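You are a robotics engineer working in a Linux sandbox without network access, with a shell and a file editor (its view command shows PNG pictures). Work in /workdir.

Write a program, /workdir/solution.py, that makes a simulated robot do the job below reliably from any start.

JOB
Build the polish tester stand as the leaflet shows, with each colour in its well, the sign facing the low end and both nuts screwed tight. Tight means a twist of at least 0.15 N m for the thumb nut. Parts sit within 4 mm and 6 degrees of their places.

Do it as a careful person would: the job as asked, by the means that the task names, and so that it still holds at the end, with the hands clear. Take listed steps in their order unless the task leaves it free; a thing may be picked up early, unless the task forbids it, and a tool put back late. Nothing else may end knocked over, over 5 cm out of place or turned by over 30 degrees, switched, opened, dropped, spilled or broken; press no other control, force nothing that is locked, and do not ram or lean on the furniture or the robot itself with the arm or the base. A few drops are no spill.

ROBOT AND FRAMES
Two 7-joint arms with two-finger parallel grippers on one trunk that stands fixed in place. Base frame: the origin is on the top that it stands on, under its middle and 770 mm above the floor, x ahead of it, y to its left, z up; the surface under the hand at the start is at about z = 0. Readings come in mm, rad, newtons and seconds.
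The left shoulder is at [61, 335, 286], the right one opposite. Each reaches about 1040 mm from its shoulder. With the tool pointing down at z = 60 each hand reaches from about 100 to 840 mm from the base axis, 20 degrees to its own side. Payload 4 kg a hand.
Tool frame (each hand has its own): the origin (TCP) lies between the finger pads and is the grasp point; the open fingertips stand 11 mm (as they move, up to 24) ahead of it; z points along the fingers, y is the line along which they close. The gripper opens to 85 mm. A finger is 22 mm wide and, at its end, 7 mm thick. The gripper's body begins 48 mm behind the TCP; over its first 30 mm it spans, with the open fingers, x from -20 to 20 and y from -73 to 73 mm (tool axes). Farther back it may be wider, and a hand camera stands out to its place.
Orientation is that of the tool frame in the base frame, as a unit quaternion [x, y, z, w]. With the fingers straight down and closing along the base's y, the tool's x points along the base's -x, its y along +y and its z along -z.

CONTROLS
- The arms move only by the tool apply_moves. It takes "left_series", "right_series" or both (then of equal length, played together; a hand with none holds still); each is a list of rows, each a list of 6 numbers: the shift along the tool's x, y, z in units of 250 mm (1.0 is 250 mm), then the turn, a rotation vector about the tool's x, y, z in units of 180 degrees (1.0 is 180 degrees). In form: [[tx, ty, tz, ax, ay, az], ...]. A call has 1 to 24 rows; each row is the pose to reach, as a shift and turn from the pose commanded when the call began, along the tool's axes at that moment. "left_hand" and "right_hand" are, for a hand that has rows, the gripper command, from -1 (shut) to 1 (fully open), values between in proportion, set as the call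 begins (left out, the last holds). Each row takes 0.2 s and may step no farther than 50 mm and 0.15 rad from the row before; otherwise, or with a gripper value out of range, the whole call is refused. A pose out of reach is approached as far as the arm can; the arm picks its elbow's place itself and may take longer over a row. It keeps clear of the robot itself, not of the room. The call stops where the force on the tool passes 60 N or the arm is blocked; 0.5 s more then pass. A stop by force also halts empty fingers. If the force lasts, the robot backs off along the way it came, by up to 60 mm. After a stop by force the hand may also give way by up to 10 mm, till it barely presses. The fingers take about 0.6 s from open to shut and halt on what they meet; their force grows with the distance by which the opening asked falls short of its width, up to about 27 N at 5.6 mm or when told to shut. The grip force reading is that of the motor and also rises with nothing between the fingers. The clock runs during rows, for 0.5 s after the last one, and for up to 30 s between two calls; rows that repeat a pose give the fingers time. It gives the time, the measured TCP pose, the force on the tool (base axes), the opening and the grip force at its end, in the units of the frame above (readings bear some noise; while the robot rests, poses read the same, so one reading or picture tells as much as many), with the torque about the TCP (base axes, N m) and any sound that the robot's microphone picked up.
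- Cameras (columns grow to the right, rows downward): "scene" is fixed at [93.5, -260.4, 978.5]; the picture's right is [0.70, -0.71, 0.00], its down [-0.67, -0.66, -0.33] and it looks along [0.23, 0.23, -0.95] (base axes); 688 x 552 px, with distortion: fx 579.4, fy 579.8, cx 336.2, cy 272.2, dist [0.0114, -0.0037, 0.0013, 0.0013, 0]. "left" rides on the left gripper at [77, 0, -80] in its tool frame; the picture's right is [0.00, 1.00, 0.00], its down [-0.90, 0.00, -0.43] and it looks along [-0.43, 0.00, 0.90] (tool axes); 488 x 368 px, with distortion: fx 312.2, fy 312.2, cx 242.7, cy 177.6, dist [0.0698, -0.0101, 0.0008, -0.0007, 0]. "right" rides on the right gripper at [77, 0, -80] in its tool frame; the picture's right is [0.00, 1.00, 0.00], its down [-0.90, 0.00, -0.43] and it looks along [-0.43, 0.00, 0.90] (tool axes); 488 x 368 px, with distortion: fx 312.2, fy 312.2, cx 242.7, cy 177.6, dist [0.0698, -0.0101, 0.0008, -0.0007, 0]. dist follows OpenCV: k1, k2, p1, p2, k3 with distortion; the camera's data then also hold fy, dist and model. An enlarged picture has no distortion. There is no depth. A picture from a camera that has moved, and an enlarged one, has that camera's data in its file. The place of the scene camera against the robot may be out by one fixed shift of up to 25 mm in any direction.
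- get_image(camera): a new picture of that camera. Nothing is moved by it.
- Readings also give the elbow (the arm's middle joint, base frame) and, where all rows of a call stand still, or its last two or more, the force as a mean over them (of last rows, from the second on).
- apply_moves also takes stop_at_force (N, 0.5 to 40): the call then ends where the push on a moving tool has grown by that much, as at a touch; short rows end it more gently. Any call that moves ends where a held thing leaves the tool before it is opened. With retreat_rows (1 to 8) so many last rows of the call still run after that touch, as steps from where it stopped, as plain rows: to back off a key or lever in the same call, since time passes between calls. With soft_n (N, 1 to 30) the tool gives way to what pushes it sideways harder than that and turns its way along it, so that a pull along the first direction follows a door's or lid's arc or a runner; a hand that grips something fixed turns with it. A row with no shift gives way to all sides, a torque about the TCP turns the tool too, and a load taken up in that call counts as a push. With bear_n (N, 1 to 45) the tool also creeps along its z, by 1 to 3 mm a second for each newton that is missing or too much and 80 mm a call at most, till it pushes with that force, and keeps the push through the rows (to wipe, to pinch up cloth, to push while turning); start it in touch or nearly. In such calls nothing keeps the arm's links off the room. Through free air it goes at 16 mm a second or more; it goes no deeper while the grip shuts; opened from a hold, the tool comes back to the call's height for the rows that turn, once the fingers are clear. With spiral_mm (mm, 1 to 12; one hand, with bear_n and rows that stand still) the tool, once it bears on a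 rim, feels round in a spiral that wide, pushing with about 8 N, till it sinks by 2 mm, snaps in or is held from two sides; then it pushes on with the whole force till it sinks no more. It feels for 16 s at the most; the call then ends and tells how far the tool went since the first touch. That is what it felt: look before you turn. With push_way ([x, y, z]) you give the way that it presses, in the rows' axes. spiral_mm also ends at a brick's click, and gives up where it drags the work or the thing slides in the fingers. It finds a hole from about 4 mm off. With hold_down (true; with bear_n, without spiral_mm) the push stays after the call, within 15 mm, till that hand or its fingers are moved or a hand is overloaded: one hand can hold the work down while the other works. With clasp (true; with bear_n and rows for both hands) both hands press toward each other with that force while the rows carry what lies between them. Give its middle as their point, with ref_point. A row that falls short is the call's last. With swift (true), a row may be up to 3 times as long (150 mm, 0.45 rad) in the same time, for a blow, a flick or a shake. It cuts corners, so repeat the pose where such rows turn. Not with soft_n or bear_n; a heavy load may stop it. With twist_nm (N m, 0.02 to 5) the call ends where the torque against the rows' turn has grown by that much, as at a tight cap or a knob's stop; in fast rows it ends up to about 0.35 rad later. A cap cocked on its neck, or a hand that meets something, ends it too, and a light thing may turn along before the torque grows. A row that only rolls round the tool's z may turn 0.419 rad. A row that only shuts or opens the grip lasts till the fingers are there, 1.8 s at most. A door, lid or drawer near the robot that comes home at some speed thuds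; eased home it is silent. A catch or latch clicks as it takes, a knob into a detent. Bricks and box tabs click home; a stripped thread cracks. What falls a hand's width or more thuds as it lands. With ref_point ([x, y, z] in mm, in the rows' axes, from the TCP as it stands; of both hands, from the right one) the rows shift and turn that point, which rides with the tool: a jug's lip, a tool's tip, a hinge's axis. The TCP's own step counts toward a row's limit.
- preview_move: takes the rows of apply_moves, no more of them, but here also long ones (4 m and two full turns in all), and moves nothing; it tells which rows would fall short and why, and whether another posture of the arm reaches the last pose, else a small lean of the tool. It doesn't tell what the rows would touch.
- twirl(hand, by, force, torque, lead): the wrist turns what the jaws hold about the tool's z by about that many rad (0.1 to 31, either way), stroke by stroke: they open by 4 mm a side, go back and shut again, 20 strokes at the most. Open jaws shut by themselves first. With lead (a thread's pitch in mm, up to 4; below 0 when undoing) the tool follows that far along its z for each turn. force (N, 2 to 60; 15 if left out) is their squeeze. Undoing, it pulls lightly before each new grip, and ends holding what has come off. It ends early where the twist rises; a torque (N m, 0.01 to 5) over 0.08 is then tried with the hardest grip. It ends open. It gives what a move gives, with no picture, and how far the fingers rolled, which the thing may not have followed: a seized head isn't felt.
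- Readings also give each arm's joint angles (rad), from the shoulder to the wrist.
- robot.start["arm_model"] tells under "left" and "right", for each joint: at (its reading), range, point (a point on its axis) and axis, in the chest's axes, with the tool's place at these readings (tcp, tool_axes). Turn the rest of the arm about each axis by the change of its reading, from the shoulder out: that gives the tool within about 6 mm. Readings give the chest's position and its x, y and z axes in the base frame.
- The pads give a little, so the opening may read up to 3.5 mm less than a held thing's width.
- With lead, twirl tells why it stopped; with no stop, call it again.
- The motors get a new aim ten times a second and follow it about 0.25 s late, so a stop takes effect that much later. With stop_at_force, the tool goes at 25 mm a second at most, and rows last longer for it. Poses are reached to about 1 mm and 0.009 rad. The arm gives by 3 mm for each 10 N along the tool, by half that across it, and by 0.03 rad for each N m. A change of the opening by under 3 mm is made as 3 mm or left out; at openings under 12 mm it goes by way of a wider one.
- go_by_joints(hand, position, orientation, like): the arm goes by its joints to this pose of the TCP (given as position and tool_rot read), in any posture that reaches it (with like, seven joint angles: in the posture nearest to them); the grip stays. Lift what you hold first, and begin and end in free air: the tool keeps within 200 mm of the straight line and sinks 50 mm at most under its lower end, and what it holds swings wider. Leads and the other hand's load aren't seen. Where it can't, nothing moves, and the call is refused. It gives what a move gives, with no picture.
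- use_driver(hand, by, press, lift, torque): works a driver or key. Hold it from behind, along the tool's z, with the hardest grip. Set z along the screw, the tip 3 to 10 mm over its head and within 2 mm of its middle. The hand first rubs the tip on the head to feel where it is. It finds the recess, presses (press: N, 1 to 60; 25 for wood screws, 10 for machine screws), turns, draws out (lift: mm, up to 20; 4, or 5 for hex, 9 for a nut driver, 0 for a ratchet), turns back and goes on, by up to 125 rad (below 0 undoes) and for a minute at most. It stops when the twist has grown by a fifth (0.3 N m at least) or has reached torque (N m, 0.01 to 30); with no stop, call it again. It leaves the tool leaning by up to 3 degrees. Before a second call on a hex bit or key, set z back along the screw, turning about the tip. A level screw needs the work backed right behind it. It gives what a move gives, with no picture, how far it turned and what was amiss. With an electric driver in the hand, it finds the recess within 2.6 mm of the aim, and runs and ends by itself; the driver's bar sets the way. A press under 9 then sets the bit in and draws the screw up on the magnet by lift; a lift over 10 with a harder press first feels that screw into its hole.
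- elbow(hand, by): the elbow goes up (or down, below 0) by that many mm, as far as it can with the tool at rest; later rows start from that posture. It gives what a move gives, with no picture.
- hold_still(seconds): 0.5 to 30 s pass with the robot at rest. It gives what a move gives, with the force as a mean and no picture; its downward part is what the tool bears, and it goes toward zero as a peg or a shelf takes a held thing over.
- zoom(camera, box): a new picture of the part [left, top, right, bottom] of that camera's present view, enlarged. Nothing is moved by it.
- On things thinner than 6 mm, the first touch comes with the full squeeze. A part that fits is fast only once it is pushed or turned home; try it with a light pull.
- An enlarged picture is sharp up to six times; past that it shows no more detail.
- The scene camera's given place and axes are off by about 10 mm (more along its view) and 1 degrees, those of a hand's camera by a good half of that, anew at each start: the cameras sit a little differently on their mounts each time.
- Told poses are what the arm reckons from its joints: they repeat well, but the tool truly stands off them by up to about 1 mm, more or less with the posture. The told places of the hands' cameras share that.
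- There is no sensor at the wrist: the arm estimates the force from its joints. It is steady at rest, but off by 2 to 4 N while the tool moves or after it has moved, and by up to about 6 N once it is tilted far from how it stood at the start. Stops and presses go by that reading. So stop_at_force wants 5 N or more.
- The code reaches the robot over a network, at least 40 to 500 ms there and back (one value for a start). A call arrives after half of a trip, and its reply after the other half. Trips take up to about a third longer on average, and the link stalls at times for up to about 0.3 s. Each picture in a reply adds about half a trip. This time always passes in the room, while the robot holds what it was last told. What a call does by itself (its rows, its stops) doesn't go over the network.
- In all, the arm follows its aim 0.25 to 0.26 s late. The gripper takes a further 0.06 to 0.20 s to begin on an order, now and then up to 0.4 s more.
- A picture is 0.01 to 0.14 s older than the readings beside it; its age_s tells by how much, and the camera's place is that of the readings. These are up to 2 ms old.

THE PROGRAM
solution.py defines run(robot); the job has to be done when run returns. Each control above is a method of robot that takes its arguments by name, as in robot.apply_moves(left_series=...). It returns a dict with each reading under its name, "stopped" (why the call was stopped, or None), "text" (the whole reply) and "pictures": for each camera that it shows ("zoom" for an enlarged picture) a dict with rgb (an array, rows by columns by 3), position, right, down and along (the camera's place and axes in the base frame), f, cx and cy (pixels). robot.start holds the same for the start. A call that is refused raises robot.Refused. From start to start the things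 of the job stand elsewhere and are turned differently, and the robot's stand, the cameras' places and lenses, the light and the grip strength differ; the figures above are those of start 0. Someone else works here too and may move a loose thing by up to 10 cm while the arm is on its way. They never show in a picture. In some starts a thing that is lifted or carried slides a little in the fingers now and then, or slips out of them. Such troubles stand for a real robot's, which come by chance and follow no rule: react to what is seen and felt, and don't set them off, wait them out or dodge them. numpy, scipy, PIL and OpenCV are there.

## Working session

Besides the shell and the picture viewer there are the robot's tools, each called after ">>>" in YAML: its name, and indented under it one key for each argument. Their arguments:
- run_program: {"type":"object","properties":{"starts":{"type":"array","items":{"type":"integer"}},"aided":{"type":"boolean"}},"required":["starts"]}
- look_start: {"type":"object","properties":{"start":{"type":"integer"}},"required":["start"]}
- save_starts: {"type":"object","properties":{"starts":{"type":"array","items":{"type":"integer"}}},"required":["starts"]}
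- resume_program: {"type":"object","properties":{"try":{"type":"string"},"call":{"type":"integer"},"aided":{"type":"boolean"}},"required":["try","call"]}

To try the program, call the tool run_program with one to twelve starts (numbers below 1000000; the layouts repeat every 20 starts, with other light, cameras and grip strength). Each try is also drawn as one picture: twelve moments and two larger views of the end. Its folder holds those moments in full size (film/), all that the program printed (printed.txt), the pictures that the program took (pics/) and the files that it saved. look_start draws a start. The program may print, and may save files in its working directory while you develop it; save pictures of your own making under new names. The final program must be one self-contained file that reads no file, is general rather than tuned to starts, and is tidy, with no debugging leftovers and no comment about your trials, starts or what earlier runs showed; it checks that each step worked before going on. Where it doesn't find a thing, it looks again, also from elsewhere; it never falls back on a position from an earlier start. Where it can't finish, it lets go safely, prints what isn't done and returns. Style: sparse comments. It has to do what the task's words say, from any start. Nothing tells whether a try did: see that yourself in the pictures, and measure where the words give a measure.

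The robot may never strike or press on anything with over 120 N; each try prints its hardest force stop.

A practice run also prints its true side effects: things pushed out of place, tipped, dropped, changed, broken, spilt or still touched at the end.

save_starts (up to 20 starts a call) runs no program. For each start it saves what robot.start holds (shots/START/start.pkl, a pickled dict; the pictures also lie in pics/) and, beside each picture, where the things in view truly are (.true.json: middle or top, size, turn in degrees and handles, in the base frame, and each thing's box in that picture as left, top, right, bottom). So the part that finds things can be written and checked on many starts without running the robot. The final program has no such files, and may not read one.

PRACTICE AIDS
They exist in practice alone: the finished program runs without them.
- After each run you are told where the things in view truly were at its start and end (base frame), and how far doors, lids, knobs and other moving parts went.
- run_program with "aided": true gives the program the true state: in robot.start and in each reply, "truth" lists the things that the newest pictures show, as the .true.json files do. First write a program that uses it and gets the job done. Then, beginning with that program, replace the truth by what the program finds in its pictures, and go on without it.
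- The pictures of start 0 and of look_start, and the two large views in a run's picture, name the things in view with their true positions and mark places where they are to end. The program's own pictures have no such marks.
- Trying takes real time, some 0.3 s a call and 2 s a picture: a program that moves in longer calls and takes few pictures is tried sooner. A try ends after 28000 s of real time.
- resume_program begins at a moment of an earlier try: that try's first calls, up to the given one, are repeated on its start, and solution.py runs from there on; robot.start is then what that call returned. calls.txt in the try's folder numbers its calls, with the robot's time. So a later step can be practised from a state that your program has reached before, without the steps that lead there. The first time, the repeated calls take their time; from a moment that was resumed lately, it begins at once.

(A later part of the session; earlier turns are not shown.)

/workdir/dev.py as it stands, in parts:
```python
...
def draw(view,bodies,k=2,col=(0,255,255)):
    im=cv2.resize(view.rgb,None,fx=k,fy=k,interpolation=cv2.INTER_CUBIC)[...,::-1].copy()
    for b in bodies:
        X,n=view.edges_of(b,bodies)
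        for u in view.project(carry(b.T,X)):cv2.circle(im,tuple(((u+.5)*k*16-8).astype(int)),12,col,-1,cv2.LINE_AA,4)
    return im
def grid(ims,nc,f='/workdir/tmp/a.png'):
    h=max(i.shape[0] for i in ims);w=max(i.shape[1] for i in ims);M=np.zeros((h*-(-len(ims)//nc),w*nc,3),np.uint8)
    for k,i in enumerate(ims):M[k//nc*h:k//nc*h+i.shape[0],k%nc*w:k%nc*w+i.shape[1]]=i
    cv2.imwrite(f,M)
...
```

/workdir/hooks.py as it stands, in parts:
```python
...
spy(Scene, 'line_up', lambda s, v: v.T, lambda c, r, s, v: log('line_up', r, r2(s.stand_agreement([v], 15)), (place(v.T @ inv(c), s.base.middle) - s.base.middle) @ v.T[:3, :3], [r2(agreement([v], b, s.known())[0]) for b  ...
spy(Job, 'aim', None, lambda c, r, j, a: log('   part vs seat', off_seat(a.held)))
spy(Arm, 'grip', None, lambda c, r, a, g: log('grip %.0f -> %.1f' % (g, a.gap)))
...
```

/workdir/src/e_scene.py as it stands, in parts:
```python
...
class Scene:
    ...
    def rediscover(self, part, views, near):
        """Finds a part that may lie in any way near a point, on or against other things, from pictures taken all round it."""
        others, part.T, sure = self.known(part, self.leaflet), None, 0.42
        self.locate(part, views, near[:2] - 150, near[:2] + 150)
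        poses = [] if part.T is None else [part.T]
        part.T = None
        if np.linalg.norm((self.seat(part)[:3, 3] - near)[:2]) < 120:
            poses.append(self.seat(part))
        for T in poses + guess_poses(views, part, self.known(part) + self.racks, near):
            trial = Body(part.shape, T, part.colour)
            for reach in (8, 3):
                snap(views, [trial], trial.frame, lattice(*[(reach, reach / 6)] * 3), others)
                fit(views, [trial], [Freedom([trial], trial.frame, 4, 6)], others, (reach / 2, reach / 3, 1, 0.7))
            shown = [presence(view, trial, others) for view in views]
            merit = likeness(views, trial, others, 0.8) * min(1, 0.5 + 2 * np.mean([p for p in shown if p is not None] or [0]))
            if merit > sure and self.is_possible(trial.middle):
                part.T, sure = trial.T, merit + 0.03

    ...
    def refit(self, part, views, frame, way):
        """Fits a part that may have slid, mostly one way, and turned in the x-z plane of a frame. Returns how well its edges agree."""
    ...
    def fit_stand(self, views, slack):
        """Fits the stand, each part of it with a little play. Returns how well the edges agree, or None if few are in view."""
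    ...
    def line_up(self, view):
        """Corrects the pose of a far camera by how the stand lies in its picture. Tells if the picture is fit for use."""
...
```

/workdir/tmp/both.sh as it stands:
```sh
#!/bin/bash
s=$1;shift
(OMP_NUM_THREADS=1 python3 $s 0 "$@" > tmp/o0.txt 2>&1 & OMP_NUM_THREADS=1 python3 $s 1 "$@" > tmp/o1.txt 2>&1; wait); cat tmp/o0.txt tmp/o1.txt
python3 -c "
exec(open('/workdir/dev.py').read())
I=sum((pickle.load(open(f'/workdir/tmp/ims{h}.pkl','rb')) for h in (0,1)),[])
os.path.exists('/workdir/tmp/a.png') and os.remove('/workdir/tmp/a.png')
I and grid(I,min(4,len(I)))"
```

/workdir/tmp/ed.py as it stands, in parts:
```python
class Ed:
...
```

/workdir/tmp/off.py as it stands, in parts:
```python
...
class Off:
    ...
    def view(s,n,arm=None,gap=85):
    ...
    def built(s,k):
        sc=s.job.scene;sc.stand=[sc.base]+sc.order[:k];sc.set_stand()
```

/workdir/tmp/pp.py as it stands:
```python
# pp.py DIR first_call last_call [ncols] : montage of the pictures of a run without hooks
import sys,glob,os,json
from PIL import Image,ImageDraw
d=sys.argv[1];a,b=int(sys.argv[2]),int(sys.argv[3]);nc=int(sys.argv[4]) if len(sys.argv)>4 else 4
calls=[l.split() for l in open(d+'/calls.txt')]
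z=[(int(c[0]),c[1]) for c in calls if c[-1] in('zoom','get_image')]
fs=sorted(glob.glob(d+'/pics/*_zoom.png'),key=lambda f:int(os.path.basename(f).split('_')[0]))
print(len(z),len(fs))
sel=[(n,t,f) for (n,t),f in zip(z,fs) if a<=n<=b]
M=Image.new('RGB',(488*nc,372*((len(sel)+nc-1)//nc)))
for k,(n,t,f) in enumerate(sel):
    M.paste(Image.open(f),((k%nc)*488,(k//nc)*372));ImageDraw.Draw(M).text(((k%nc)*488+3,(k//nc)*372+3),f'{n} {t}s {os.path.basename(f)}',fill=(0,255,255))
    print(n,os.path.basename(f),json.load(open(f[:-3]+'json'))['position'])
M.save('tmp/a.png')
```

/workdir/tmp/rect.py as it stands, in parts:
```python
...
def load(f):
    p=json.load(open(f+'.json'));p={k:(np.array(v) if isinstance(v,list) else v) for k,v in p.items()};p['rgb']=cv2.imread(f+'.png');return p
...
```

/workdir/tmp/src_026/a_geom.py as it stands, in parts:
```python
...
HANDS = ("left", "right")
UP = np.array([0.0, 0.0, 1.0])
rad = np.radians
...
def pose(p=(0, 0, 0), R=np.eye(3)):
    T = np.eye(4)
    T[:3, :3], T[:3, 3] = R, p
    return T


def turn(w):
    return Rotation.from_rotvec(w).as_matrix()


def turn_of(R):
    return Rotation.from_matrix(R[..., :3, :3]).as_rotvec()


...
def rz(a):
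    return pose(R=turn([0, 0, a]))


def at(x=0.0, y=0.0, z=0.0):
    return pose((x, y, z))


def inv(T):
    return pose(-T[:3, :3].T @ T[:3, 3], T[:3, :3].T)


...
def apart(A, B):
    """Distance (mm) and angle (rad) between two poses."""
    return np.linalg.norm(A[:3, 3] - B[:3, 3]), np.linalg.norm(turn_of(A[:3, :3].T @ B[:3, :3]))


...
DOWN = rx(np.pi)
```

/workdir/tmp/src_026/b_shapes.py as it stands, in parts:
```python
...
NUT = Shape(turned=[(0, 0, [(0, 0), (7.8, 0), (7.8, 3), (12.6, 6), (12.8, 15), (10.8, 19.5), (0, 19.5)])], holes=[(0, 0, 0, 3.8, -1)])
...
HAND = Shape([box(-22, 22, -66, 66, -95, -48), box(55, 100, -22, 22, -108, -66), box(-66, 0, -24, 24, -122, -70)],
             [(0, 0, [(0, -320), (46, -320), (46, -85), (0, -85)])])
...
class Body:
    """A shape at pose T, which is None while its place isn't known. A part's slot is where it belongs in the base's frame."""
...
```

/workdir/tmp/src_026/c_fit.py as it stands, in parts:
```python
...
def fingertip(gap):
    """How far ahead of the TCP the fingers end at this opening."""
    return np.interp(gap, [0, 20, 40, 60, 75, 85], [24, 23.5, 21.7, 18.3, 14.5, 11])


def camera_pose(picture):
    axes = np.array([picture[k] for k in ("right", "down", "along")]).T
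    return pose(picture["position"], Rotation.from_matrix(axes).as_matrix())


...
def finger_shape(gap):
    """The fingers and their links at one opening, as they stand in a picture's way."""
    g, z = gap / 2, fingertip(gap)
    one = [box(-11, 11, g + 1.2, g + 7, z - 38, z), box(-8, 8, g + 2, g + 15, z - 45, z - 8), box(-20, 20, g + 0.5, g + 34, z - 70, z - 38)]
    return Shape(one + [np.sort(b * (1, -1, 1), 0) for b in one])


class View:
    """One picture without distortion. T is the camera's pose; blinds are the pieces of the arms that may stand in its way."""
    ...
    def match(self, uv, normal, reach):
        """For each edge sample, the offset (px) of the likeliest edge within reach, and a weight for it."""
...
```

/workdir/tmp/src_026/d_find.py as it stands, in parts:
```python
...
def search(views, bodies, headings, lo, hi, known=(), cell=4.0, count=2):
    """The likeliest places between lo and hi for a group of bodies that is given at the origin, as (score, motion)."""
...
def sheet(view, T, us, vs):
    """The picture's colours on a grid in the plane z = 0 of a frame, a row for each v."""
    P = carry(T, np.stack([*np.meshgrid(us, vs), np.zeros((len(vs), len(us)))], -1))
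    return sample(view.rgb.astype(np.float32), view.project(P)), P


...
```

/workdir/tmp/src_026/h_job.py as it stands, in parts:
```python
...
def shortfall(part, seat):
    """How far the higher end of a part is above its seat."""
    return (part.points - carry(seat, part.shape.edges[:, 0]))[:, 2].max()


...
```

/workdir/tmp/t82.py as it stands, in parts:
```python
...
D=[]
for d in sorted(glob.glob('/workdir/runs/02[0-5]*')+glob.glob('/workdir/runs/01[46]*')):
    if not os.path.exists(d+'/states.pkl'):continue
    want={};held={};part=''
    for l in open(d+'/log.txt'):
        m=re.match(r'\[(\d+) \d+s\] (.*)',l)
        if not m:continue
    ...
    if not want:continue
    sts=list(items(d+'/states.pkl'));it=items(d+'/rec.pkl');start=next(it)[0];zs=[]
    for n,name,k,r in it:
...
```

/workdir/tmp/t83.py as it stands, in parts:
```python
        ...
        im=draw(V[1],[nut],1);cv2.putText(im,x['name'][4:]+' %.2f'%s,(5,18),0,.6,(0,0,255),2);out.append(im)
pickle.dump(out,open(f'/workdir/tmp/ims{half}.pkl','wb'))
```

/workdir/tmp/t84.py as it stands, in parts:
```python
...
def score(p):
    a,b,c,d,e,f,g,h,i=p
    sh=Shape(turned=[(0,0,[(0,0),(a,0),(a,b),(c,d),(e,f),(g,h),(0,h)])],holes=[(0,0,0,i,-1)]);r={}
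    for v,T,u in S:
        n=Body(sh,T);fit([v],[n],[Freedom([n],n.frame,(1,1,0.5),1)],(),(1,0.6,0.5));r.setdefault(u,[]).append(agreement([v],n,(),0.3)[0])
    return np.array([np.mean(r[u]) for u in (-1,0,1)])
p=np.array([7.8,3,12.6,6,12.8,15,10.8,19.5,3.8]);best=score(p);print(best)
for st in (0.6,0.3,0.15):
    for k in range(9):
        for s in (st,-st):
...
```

View /workdir/tmp/a.png

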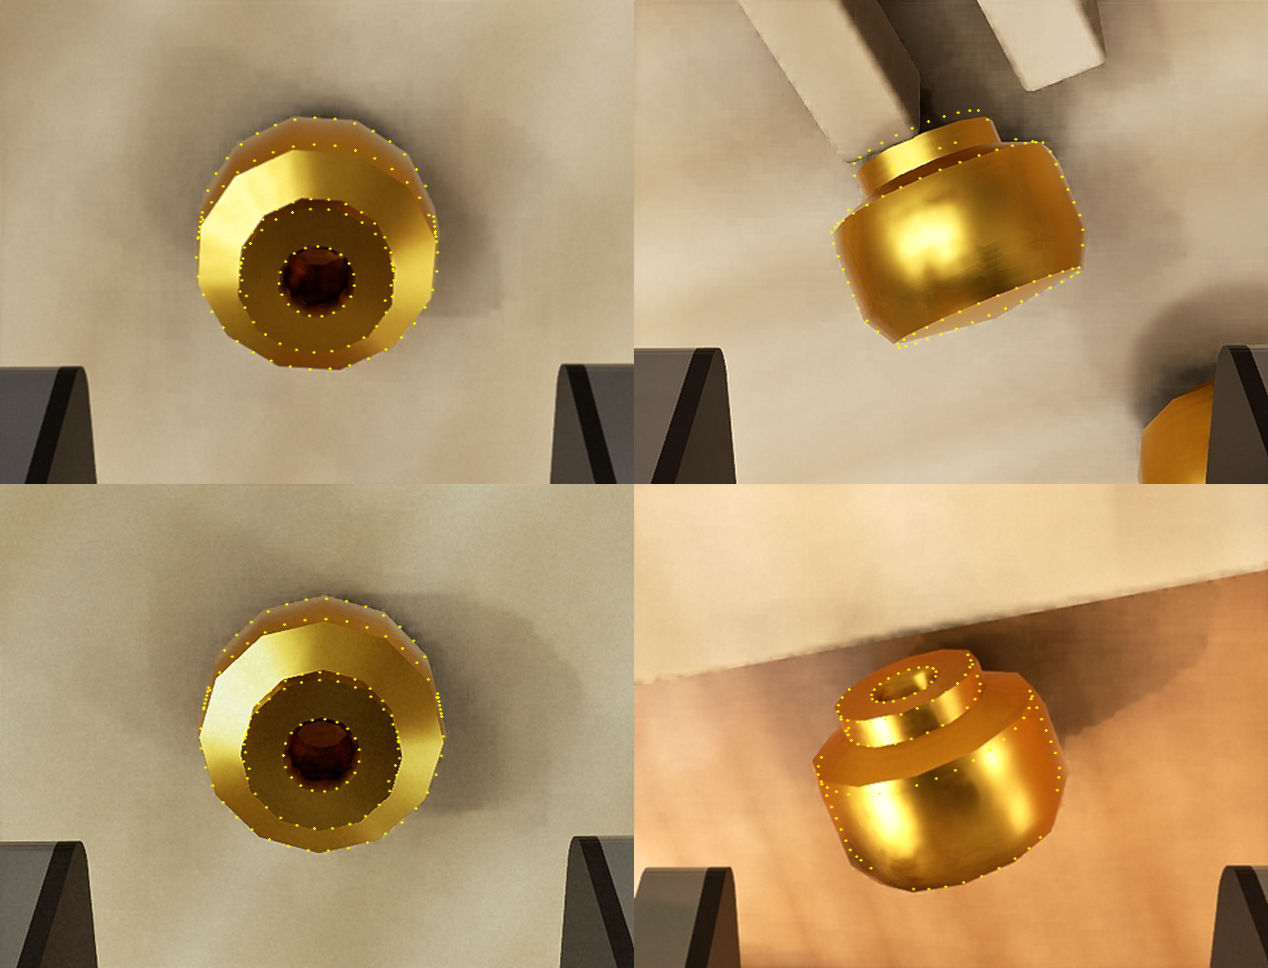

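```bash
cd /workdir && python3 - <<'E'
s=open('tmp/t84.py').read()
s=s.replace("a,b,c,d,e,f,g,h,i=p","a,b,c,d,e,f,g,h,i,j,k=p").replace("(c,d),(e,f)","(c,d),(j,k),(e,f)").replace("p=np.array([7.8,3,12.6,6,12.8,15,10.8,19.5,3.8])","p=np.array([7.8,3,12.0,5.0,12.8,15,10.8,19.5,3.8,12.8,8.5])").replace("range(9)","range(11)")
open('tmp/t85.py','w').write(s)
E
time python3 tmp/t85.py
```

```text
[0.75 0.73 0.77]
[ 7.8  3.  12.   5.6 12.8 15.  10.8 19.5  3.8 12.8  6.7] [0.78 0.76 0.78]
[ 7.8  3.  12.   5.6 12.8 15.  10.8 19.5  3.8 12.5  6.7] [0.78 0.75 0.79]
[ 7.8   3.   12.    5.6  12.8  15.   10.8  19.5   3.65 12.65  6.55] [0.79 0.76 0.78]
real	1m28.203s
user	2m27.533s
sys	0m0.906s
```

```bash
cd /workdir && for d in runs/02[0-5]*; do [ -f $d/log.txt ] && awk -v d=$(basename $d) '/\] plan/{p=$4; f=$NF} /\] load/{if(p=="nut")s=s" "$4} END{print d, s}' $d/log.txt; done; grep -n "SETBACK" runs/02[2-5]*/log.txt | cut -c1-150 | tail -70
```

```text
020_start103  0.77 0.84 0.85 0.79 0.77 0.84
020_start104  0.69 0.74 0.80 0.77 0.74 0.74 0.73 0.74 0.69
020_start105  0.84 0.81 0.84 0.85
020_start113  0.81 0.79 0.74 0.75 0.75 0.74 0.76
021_start100 
021_start115  0.77 0.82 0.82 0.85 0.82 0.84 0.85 0.84 0.85 0.78 0.79 0.70 0.77
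021_start117  0.69 0.73 0.80 0.72 0.66 0.82 0.81
021_start118  0.80 0.83 0.80 0.80 0.83 0.81
022_start120  0.80 0.68 0.62 0.82 0.80 0.85 0.86
022_start125  0.82 0.83 0.83 0.79
022_start128 
022_start129  0.77 0.84 0.88 0.83 0.85 0.71
022_start131  0.78 0.81 0.81 0.85 0.80 0.80 0.84 0.78
022_start134  0.76 0.82 0.85 0.82 0.82 0.77
022_start136  0.84 0.70 0.42 0.56 0.63 0.57 0.62 0.63 0.82 0.72 0.74
022_start139  0.79 0.78 0.81 0.80 0.74 0.76
023_start128 
024_start141  0.71 0.83 0.83 0.84 0.79 0.74
024_start142  0.75 0.81 0.81 0.69
024_start146 
024_start147  0.77 0.84 0.63 0.81
024_start148  0.82 0.60 0.70 0.72 0.74 0.72 0.77
024_start150  0.82 0.85 0.78 0.69
024_start152  0.66 0.78 0.77 0.80
024_start159  0.81 0.71 0.74 0.81 0.64 0.67 0.72
025_start160  0.77 0.70 0.80 0.65 0.70 0.78
025_start163  0.76 0.64 0.72 0.73 0.72
025_start164  0.74 0.79 0.80 0.76 0.68 0.68
025_start165  0.83 0.86 0.78 0.76
025_start166  0.82 0.75 0.85 0.80 0.71 0.72
025_start168  0.84 0.76 0.79 0.75 0.76 0.78 0.66 0.69 0.75
025_start169  0.79 0.83 0.84 0.82 0.80 0.79
025_start177  0.81 0.81 0.65 0.77 0.76 0.80
runs/022_start120/log.txt:128:[140 262s] SETBACK <run_path>.Slip: it slipped out of the fingers
runs/022_start120/log.txt:274:[294 564s] SETBACK <run_path>.Slip: it slipped out of the fingers
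runs/022_start120/log.txt:495:[563 1250s] SETBACK <run_path>.Setback: it lies otherwise than it seemed
runs/022_start120/log.txt:509:[584 1315s] SETBACK <run_path>.Slip: it slipped out of the fingers
runs/022_start120/log.txt:537:[612 1412s] SETBACK <run_path>.Setback: it lies otherwise than it seemed
runs/022_start125/log.txt:171:[190 365s] SETBACK <run_path>.Setback: it doesn't go in from this grip
runs/022_start125/log.txt:618:[742 1640s] SETBACK <run_path>.Setback: it doesn't get tight
runs/022_start125/log.txt:783:[967 2296s] SETBACK <run_path>.Setback: it doesn't get tight
runs/022_start128/log.txt:96:[112 220s] SETBACK <run_path>.Setback: the right arm stopped: it fell short
runs/022_start128/log.txt:99:[114 222s] SETBACK <run_path>.Setback: the right arm stopped: it fell short
runs/022_start128/log.txt:102:[116 225s] SETBACK <run_path>.Setback: the right arm stopped: it fell short
runs/022_start128/log.txt:105:[118 227s] SETBACK <run_path>.Setback: the right arm stopped: it fell short
runs/022_start128/log.txt:108:[120 229s] SETBACK <run_path>.Setback: the right arm stopped: it fell short
runs/022_start128/log.txt:111:[122 232s] SETBACK <run_path>.Setback: the right arm stopped: it fell short
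runs/022_start128/log.txt:114:[124 234s] SETBACK <run_path>.Setback: the right arm stopped: it fell short
runs/022_start128/log.txt:117:[126 236s] SETBACK <run_path>.Setback: the right arm stopped: it fell short
runs/022_start128/log.txt:120:[128 238s] SETBACK <run_path>.Setback: the right arm stopped: it fell short
runs/022_start128/log.txt:123:[130 241s] SETBACK <run_path>.Setback: the right arm stopped: it fell short
runs/022_start128/log.txt:126:[132 243s] SETBACK <run_path>.Setback: the right arm stopped: it fell short
runs/022_start128/log.txt:129:[134 245s] SETBACK <run_path>.Setback: the right arm stopped: it fell short
runs/022_start128/log.txt:132:[136 248s] SETBACK <run_path>.Setback: the right arm stopped: it fell short
runs/022_start128/log.txt:135:[138 250s] SETBACK <run_path>.Setback: the right arm stopped: it fell short
runs/022_start128/log.txt:138:[140 252s] SETBACK <run_path>.Setback: the right arm stopped: it fell short
runs/022_start128/log.txt:141:[142 254s] SETBACK <run_path>.Setback: the right arm stopped: it fell short
runs/022_start128/log.txt:144:[144 257s] SETBACK <run_path>.Setback: the right arm stopped: it fell short
runs/022_start128/log.txt:147:[146 259s] SETBACK <run_path>.Setback: the right arm stopped: it fell short
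runs/022_start128/log.txt:150:[148 261s] SETBACK <run_path>.Setback: the right arm stopped: it fell short
runs/022_start128/log.txt:153:[150 264s] SETBACK <run_path>.Setback: the right arm stopped: it fell short
runs/022_start129/log.txt:169:[180 361s] SETBACK <run_path>.Setback: the right arm stopped: it fell short
runs/022_start129/log.txt:173:[183 364s] SETBACK <run_path>.Setback: the right arm stopped: it fell short
runs/022_start129/log.txt:177:[187 368s] SETBACK <run_path>.Setback: the right arm stopped: it fell short
runs/022_start129/log.txt:181:[191 373s] SETBACK <run_path>.Setback: the right arm stopped: it fell short
runs/022_start136/log.txt:400:[436 872s] SETBACK <run_path>.Setback: it doesn't look as expected
runs/022_start136/log.txt:414:[454 917s] SETBACK <run_path>.Slip: it slipped out of the fingers
runs/022_start136/log.txt:488:[526 1090s] SETBACK <run_path>.Setback: the fingers didn't shut on it
runs/022_start139/log.txt:135:[145 312s] SETBACK <run_path>.Slip: it slipped out of the fingers
runs/023_start128/log.txt:10:[114 258s] SETBACK <run_path>.Setback: the right arm stopped: it fell short
runs/024_start141/log.txt:312:[332 602s] SETBACK <run_path>.Slip: it slipped out of the fingers
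runs/024_start141/log.txt:319:[347 647s] SETBACK <run_path>.Setback: it lies otherwise than it seemed
runs/024_start141/log.txt:431:[507 1012s] SETBACK <run_path>.Setback: it doesn't look as expected
runs/024_start146/log.txt:26:[45 123s] SETBACK <run_path>.Slip: it slipped out of the fingers
runs/024_start146/log.txt:319:[348 747s] SETBACK <run_path>.Setback: it met something on its way down
runs/024_start148/log.txt:121:[140 277s] SETBACK <run_path>.Setback: the fingers met something
runs/024_start148/log.txt:131:[152 299s] SETBACK <run_path>.Setback: the right arm stopped: it fell short
runs/024_start148/log.txt:141:[164 322s] SETBACK <run_path>.Setback: the right arm stopped: it fell short
runs/024_start148/log.txt:152:[176 342s] SETBACK <run_path>.Setback: the fingers met something
runs/024_start148/log.txt:162:[188 362s] SETBACK <run_path>.Setback: the right arm stopped: it fell short
runs/024_start148/log.txt:174:[202 393s] SETBACK <run_path>.Setback: the right arm stopped: it fell short
runs/024_start148/log.txt:184:[214 414s] SETBACK <run_path>.Setback: the right arm stopped: it fell short
runs/024_start148/log.txt:194:[226 434s] SETBACK <run_path>.Setback: the right arm stopped: it fell short
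runs/024_start150/log.txt:435:[496 1053s] SETBACK <run_path>.Setback: it doesn't look as expected
runs/025_start160/log.txt:330:[345 564s] SETBACK <run_path>.Setback: it lies otherwise than it seemed
runs/025_start160/log.txt:354:[384 645s] SETBACK <run_path>.Slip: it slipped out of the fingers
runs/025_start163/log.txt:415:[466 805s] SETBACK <run_path>.Setback: it doesn't look as expected
runs/025_start164/log.txt:78:[98 189s] SETBACK <run_path>.Setback: it doesn't go in from this grip
runs/025_start164/log.txt:192:[215 382s] SETBACK <run_path>.Setback: it lies otherwise than it seemed
runs/025_start165/log.txt:91:[104 168s] SETBACK <run_path>.Setback: it doesn't look as expected
runs/025_start166/log.txt:165:[183 384s] SETBACK <run_path>.Setback: it lies otherwise than it seemed
runs/025_start169/log.txt:512:[590 1298s] SETBACK <run_path>.Setback: there is no way to take it
runs/025_start177/log.txt:405:[463 915s] SETBACK <run_path>.Setback: it lies otherwise than it seemed
```

```bash
cd /workdir && cat > tmp/t86.py <<'E'
exec(open('/workdir/tmp/off.py').read())
def blemish(view,T):
    us=np.arange(-7,7.1,0.5)
    rgb,P=sheet(view,T@at(z=19.5),us,us);L=cv2.GaussianBlur(np.log(rgb[...,:2].sum(-1)+40),(0,0),1)
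    g=np.hypot(*np.gradient(L))*2;return np.percentile(g[np.hypot(*np.meshgrid(us,us))<7],90)
ims=[]
for n,own,h,k in [(190,356,'r',12),(190,359,'r',12),(182,407,'r',12),(182,410,'r',12),(196,541,'r',13),(196,544,'r',13),(196,632,'l',13),(196,635,'l',13)]:
    o=Off(f'/workdir/runs/026_start{n}');o.built(k);sc=o.job.scene;nut=sc.order[k]
    own=min(o.z,key=lambda c:abs(c-own));res=[]
    for h in 'rl':
        V=o.view(own,h,gap=25);nut.T=V.tool@inv(at(z=30)@DOWN)
        s=sc.refit(nut,[V],V.tool@at(z=6),-UP);res.append((s,h,blemish(V,nut.T),draw(V,[nut],1)))
    print(n,own,[(round(r[0],2),r[1],round(float(r[2]),3)) for r in res]);ims.append(max(res,key=lambda r:r[0])[3])
grid(ims,4)
D=pickle.load(open('/workdir/tmp/nuts.pkl','rb'))
def vw(r):return View(r['p'],r['mount'],[Body(finger_shape(round(r['gap'])),r['tool'])])
for lo,hi in (0.99,2),(-.5,.5),(-2,-.9):
    print(lo,np.percentile([blemish(vw(x['close']),at(*x['log'][1])@at(*-NUT.middle)) for x in D if lo<x['log'][2]<hi and x['log'][0]>0.7],[0,5,50,95,100]).tolist())
E
python3 tmp/t86.py
```

```text
190 356 [(np.float64(0.59), 'r', 0.829), (np.float64(0.4), 'l', 0.638)]
190 359 [(np.float64(0.65), 'r', 0.731), (np.float64(0.37), 'l', 0.587)]
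182 407 [(np.float64(0.48), 'r', 0.296), (np.float64(0.34), 'l', 0.257)]
182 410 [(np.float64(0.41), 'r', 0.264), (np.float64(0.31), 'l', 0.22)]
196 541 [(np.float64(0.64), 'r', 0.388), (np.float64(0.32), 'l', 0.349)]
196 544 [(np.float64(0.66), 'r', 0.386), (np.float64(0.34), 'l', 0.332)]
196 632 [(0, 'r', 0.631), (np.float64(0.58), 'l', 0.285)]
196 635 [(0, 'r', 0.621), (np.float64(0.56), 'l', 0.296)]
0.99 [0.03856508806347847, 0.04402117356657982, 0.06879677623510361, 0.0936773307621479, 0.16666680574417114]
-0.5 [0.18290871381759644, 0.1836618185043335, 0.23269592225551605, 0.33987896144390106, 0.35291144251823425]
-2 [0.30508890748023987, 0.30621165633201597, 0.5198630392551422, 0.9028496295213699, 0.9723575115203857]
```

View /workdir/tmp/a.png

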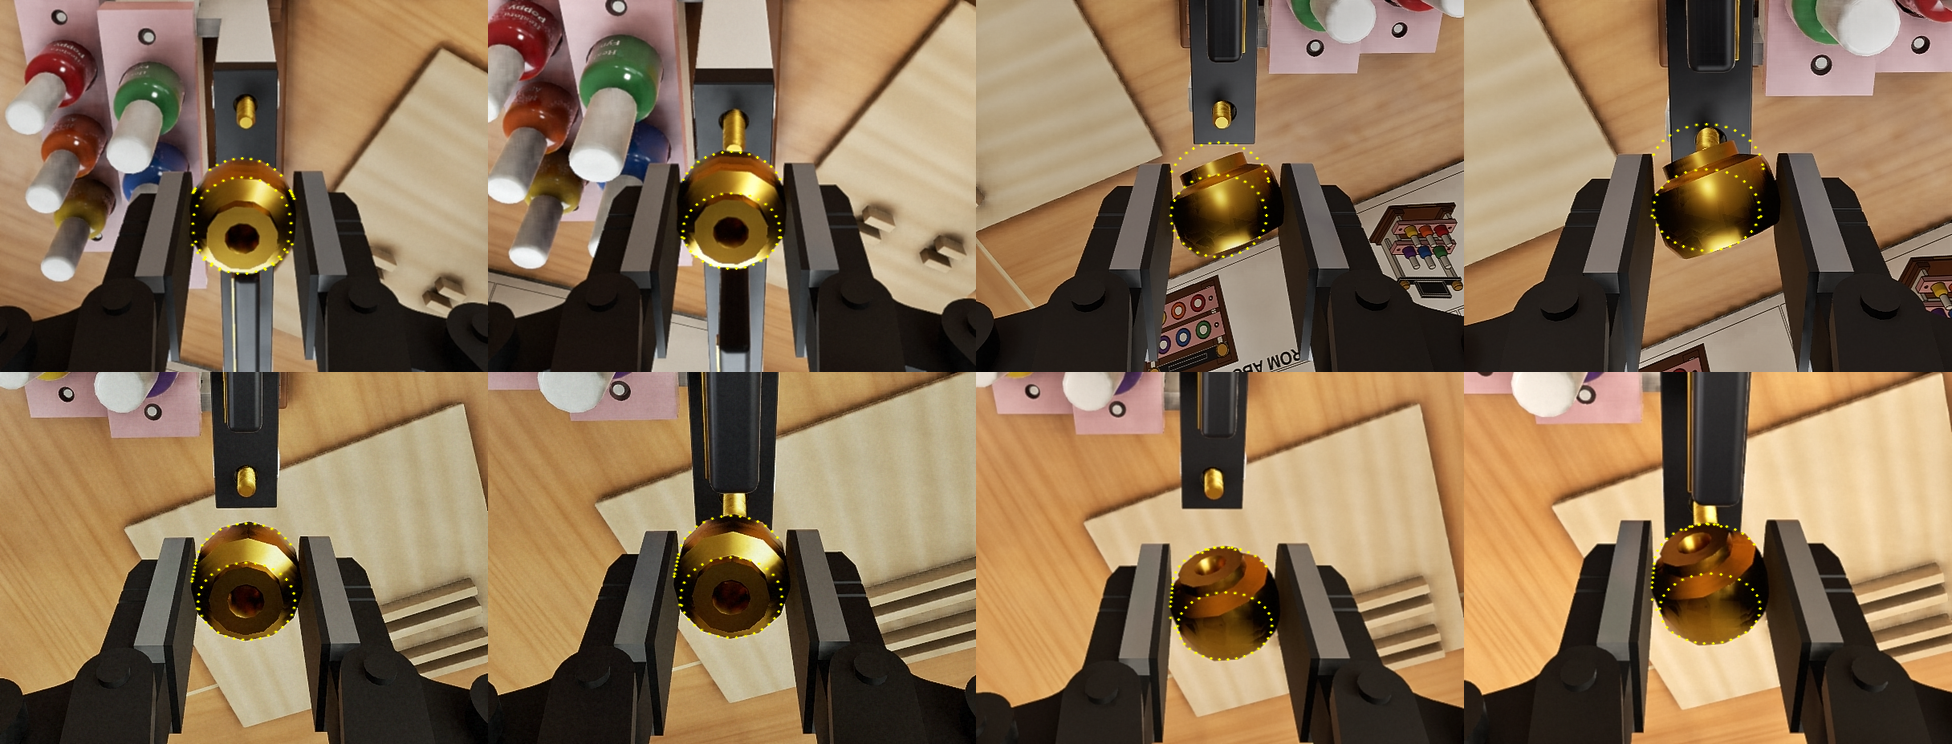

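```bash
cd /workdir && cat > tmp/t87.py <<'E'
exec(open('/workdir/tmp/off.py').read())
import re
def items(f):
    f=open(f,'rb')
    while True:
        try:yield pickle.load(f)
        except EOFError:return
def blemish(view,T):
    us=np.arange(-7,7.1,0.5)
    rgb,P=sheet(view,T@at(z=19.5),us,us);L=cv2.GaussianBlur(np.log(rgb[...,:2].sum(-1)+40),(0,0),1)
    g=np.hypot(*np.gradient(L))*2;return np.percentile(g[np.hypot(*np.meshgrid(us,us))<7],90)
half=int(sys.argv[1]);out=[];vals=[];keep=[]
for d in sorted(glob.glob('/workdir/runs/02[0-5]*')+glob.glob('/workdir/runs/01[46]*'))[half::2]:
    if not os.path.exists(d+'/states.pkl'):continue
    held={};part=''
    for l in open(d+'/log.txt'):
        m=re.match(r'\[(\d+) \d+s\] (.*)',l)
        if not m:continue
        n,t=int(m[1]),m[2]
        if t.startswith('plan'):part=t.split()[1];plan_=t
        if t.startswith('load') and part=='nut':last=(n,t)
        if t.startswith('   part vs seat') and part=='nut':held[n-1]=(plan_,last[1])
    if not held:continue
    sts=list(items(d+'/states.pkl'));it=items(d+'/rec.pkl');start=next(it)[0]
    def six(t):
        v=np.array(re.search(r'\((.*)\)',t)[1].replace('|','').split(),float);return pose(v[:3],turn(rad(v[3:])))
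    for n,name,k,r in it:
        if n not in held or name!='zoom':continue
        st=[s for s in sts if s['n']<=n][-1];h=HANDS.index(k['camera']);p=dict(r['pictures']['zoom']);p['rgb']=cv2.imdecode(p['rgb'],1)
        V=View(p,st['arms'][h]['mount'],[]);tool=camera_pose(p)@inv(st['arms'][h]['camera'])
        T=tool@inv(six(held[n][0]))@six(held[n][1]);b=blemish(V,T);vals.append(b);keep.append((p,st['arms'][h]['mount'],T,os.path.basename(d)+':%d'%n))
        if b>0.17:
            im=draw(V,[Body(NUT,T)],1);cv2.putText(im,os.path.basename(d)[4:]+':%d %.2f'%(n,b),(5,18),0,.6,(0,0,255),2);out.append(im)
print(len(vals),len(out),np.percentile(vals,[0,25,50,75,90,95,100]).round(3).tolist())
pickle.dump(out[::1+len(out)//10],open(f'/workdir/tmp/ims{half}.pkl','wb'));pickle.dump(keep,open(f'/workdir/tmp/held{half}.pkl','wb'))
E
tmp/both.sh tmp/t87.py
```

```text
84 5 [0.009, 0.059, 0.079, 0.09, 0.095, 0.582, 0.716]
98 0 [0.011, 0.061, 0.07, 0.083, 0.092, 0.101, 0.132]
```

View /workdir/tmp/a.png

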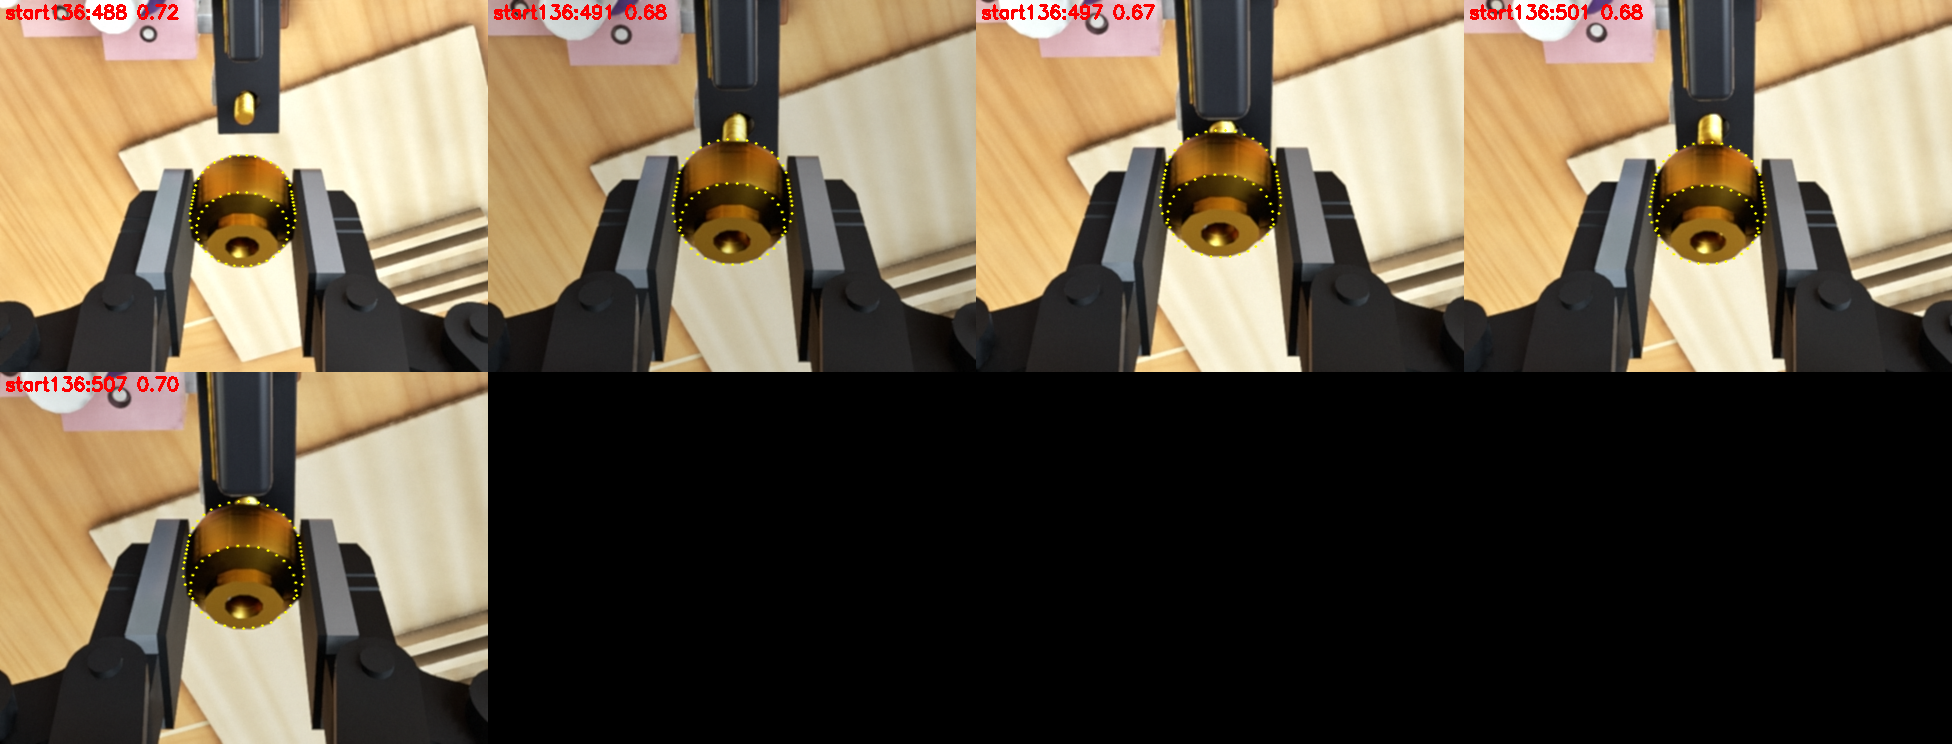

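```bash
cd /workdir && python3 - <<'E'
exec(open('tmp/ed.py').read())
with Ed('src/d_find.py') as r:
    r('''def lettering(view, T):''','''def has_plain_top(view, nut):
    """Whether the picture shows an even face, with no hole or flank, where the nut's top should be."""
    us = np.arange(-7, 7.1, 0.5)
    rgb, _ = sheet(view, nut.T @ at(z=NUT.hi[2]), us, us)
    slope = np.hypot(*np.gradient(cv2.GaussianBlur(np.log(rgb[..., 0] + rgb[..., 1] + 40), (0, 0), 1), 0.5))
    return np.percentile(slope[np.hypot(*np.meshgrid(us, us)) < 7], 90) < 0.2


def lettering(view, T):''')
with Ed('src/h_job.py') as r:
    r('''        if share < 0.3:
            if arm.leg.doubted:''','''        if share < 0.3 or (part.shape is NUT and not has_plain_top(views[0], part)):
            if arm.leg.doubted:''')
E
python3 tmp/pp.py runs/026_start199 84 215 8 | cut -d' ' -f1 | tr '\n' ' '; python3 -c "
from PIL import Image
i=Image.open('/workdir/tmp/a.png');print(i.size);i.resize((i.width//2,i.height//2)).save('/workdir/tmp/a.png')"
```

```text
229 86 89 95 97 98 102 104 109 111 113 119 121 122 125 126 129 130 141 142 146 148 153 155 157 163 165 166 174 175 178 179 186 187 190 191 196 197 201 203 208 210 212 (3904, 2232)
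```

View /workdir/tmp/a.png

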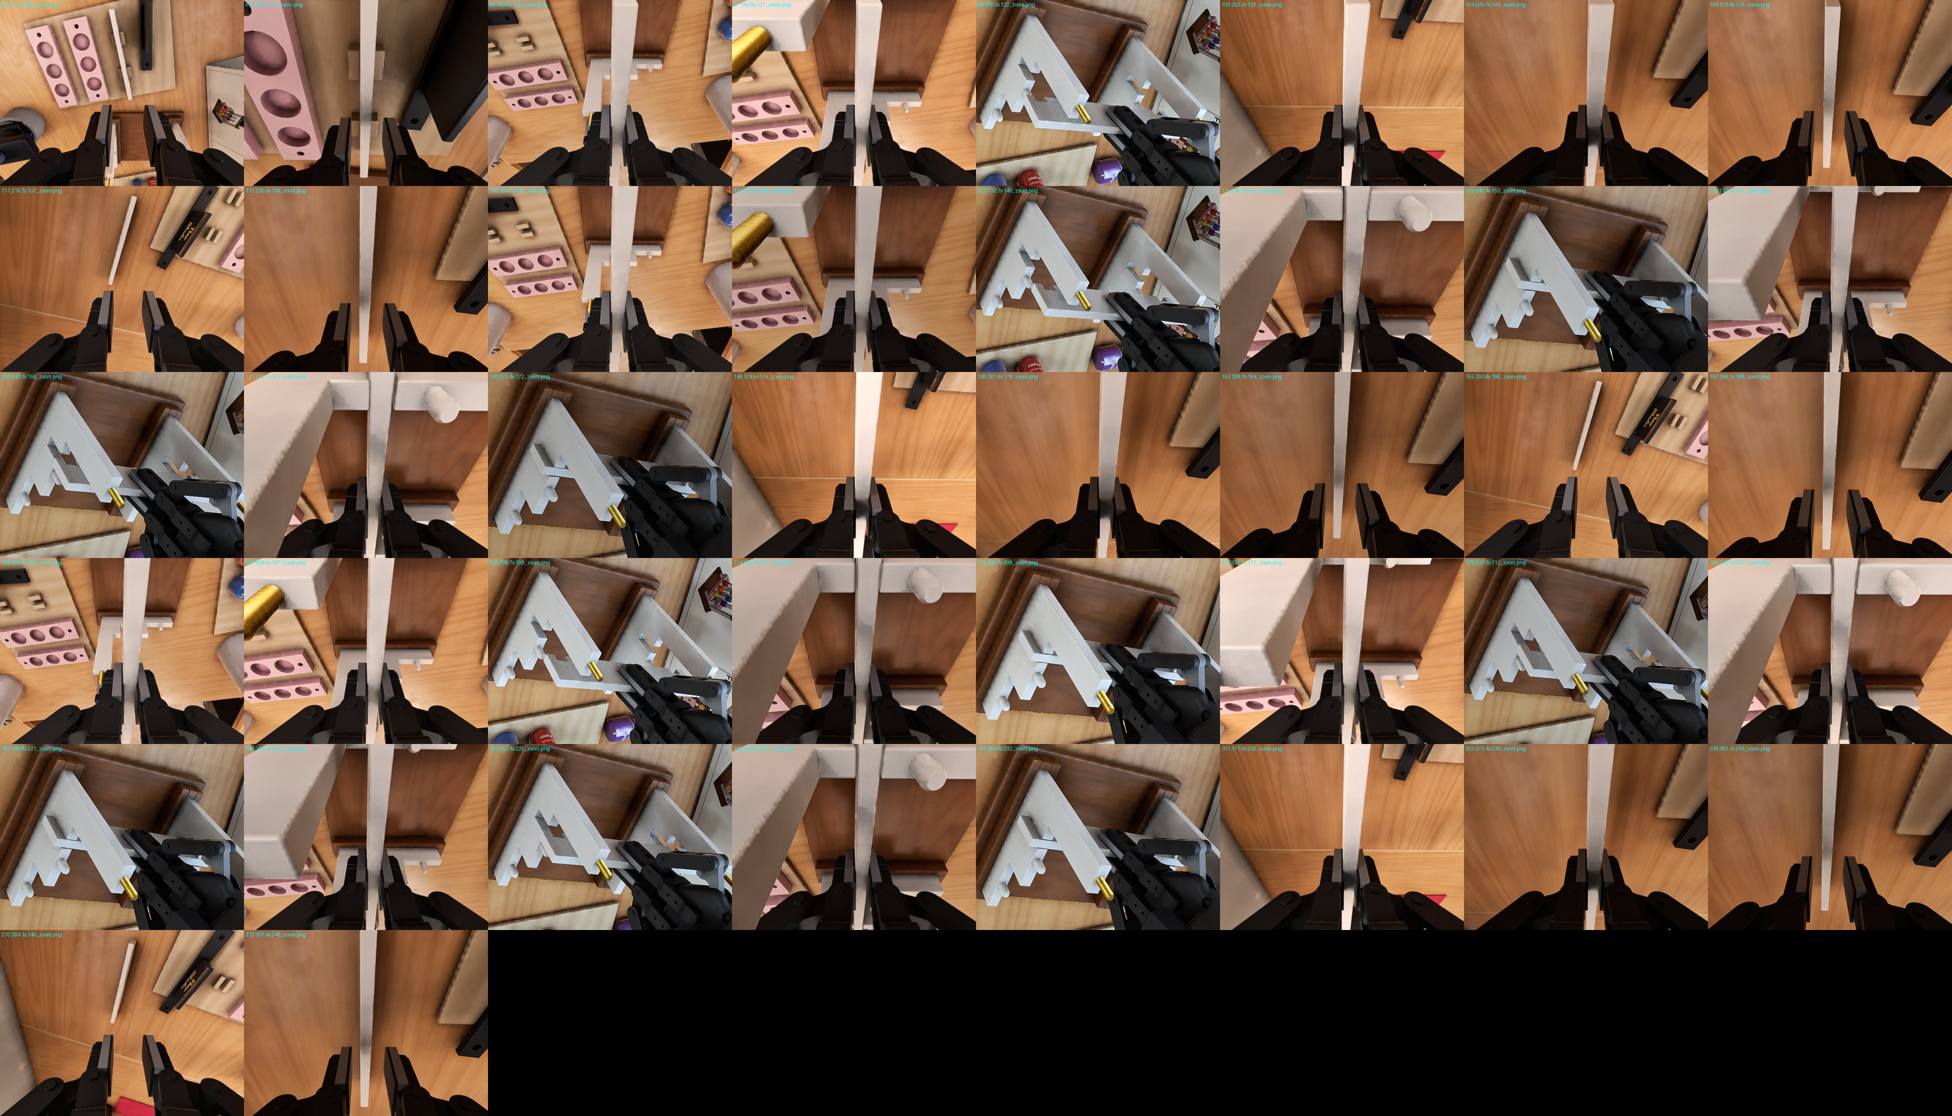

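```bash
cd /workdir && cat > tmp/t88.py <<'E'
exec(open('/workdir/tmp/off.py').read())
o=Off('/workdir/runs/026_start199');o.built(2);sc=o.job.scene;part=sc.order[2]
def six(T): return '(%.1f %.1f %.1f | %.1f %.1f %.1f)' % (*T[:3, 3], *np.degrees(turn_of(T)))
ims=[];grasp=None
for own,far in [(97,98),(121,122),(125,126),(129,130),(141,142),(165,166),(174,175),(178,179),(186,187),(190,191),(196,197)]:
    V=o.view(own,'l',gap=8);W=o.view(far,'r',gap=85)
    W.blinds+= [Body(finger_shape(8),V.tool),Body(HAND,V.tool)]
    if own in(97,121,165):
        seat=sc.seat(part);G=None
        G=at(z=22+fingertip(8)-13)@DOWN
        G=min((G,G@rz(np.pi)),key=lambda G:apart(seat@G,V.tool)[1]);grasp=inv(G)
    part.T=V.tool@grasp
    print(own,sc.fit_stand([V],4.0),sc.line_up(W),'tool',six(inv(sc.seat(part)@G)@V.tool),end=' ')
    s=sc.refit(part,[V,W],V.tool@at(z=6),-UP);grasp=inv(V.tool)@part.T
    print('%.2f'%s,six(G@grasp),six(inv(sc.seat(part))@part.T),shortfall(part,sc.seat(part)))
    if own in(125,141,174,196):ims+=[draw(V,[part]+sc.stand,1.3),draw(W,[part]+sc.stand,1.3)]
grid(ims,3)
E
python3 tmp/t88.py
```

```text
97 0.4010962130257207 True tool (0.6 0.1 -71.7 | -0.1 -15.3 -1.5) 0.38 (-1.3 -1.1 -1.5 | -0.3 -15.3 -0.4) (-9.7 -1.3 71.7 | -0.3 -0.1 1.2) 71.81948768931056
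121 0.3790815421311018 True tool (0.8 -0.3 -71.8 | -0.2 -15.0 -1.6) 0.42 (7.1 -1.1 -0.3 | -0.3 -14.8 -0.2) (-0.8 -0.9 70.8 | -0.3 0.2 1.5) 71.15005188271113
125 0.35115942556093926 False tool (1.5 -2.3 -1.8 | 0.4 -14.5 -0.6) 0.63 (13.8 -1.3 7.8 | -0.2 -11.7 -0.9) (8.5 1.2 6.9 | 0.2 2.8 -0.3) 11.197426758635935
129 0.28833722791153465 True tool (1.9 -3.6 -44.1 | 0.3 -15.8 -0.6) 0.64 (5.3 -1.5 1.5 | -0.4 -15.0 -0.9) (-1.6 2.3 45.3 | -0.1 0.8 -0.2) 46.51700484810372
141 0.34775118138022015 False tool (4.4 -2.2 -1.5 | 0.2 -15.3 -0.5) 0.48 (5.2 -1.5 2.4 | -0.6 -15.7 -0.9) (1.3 0.8 3.6 | -0.4 -0.4 -0.3) 4.268611687526224
165 0.32534027885132694 False tool (-0.1 -0.2 -72.3 | -0.2 -15.1 -1.6) 0.40 (5.3 -1.0 -2.0 | -0.0 -14.3 -0.2) (-3.9 -0.9 70.1 | -0.0 0.7 1.4) 71.2483711374167
174 0.39745742162802045 False tool (2.0 -2.5 -2.9 | 0.0 -14.9 -0.4) 0.54 (12.9 -1.1 7.6 | 0.2 -10.6 -0.8) (8.0 1.5 8.0 | 0.2 4.3 -0.5) 14.5708856137744
178 0.31459501299480136 True tool (1.2 -4.2 -44.9 | 0.1 -15.4 -0.7) 0.68 (6.2 -1.4 1.3 | -0.3 -15.0 -0.8) (-1.2 2.9 45.7 | -0.2 0.3 -0.1) 46.23317133295401
186 0.3581213972921251 False tool (3.9 -2.0 -2.4 | 0.5 -15.2 -0.2) 0.50 (2.2 -1.2 5.5 | -0.2 -11.4 -0.9) (-1.1 1.1 8.3 | 0.1 3.8 -0.7) 14.124438315288714
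190 0.29469408046291634 True tool (1.1 -3.3 -44.1 | 0.0 -16.0 -0.9) 0.70 (6.0 -1.5 1.7 | -0.4 -15.3 -0.9) (-1.8 1.9 45.3 | -0.4 0.7 0.1) 46.47072480228086
196 0.4089770532316126 False tool (1.1 -2.4 -2.5 | 0.4 -15.7 -0.7) 0.60 (5.2 -1.2 6.4 | -0.3 -12.3 -1.0) (-1.0 1.5 8.4 | 0.1 3.4 -0.3) 13.606075481918545
```

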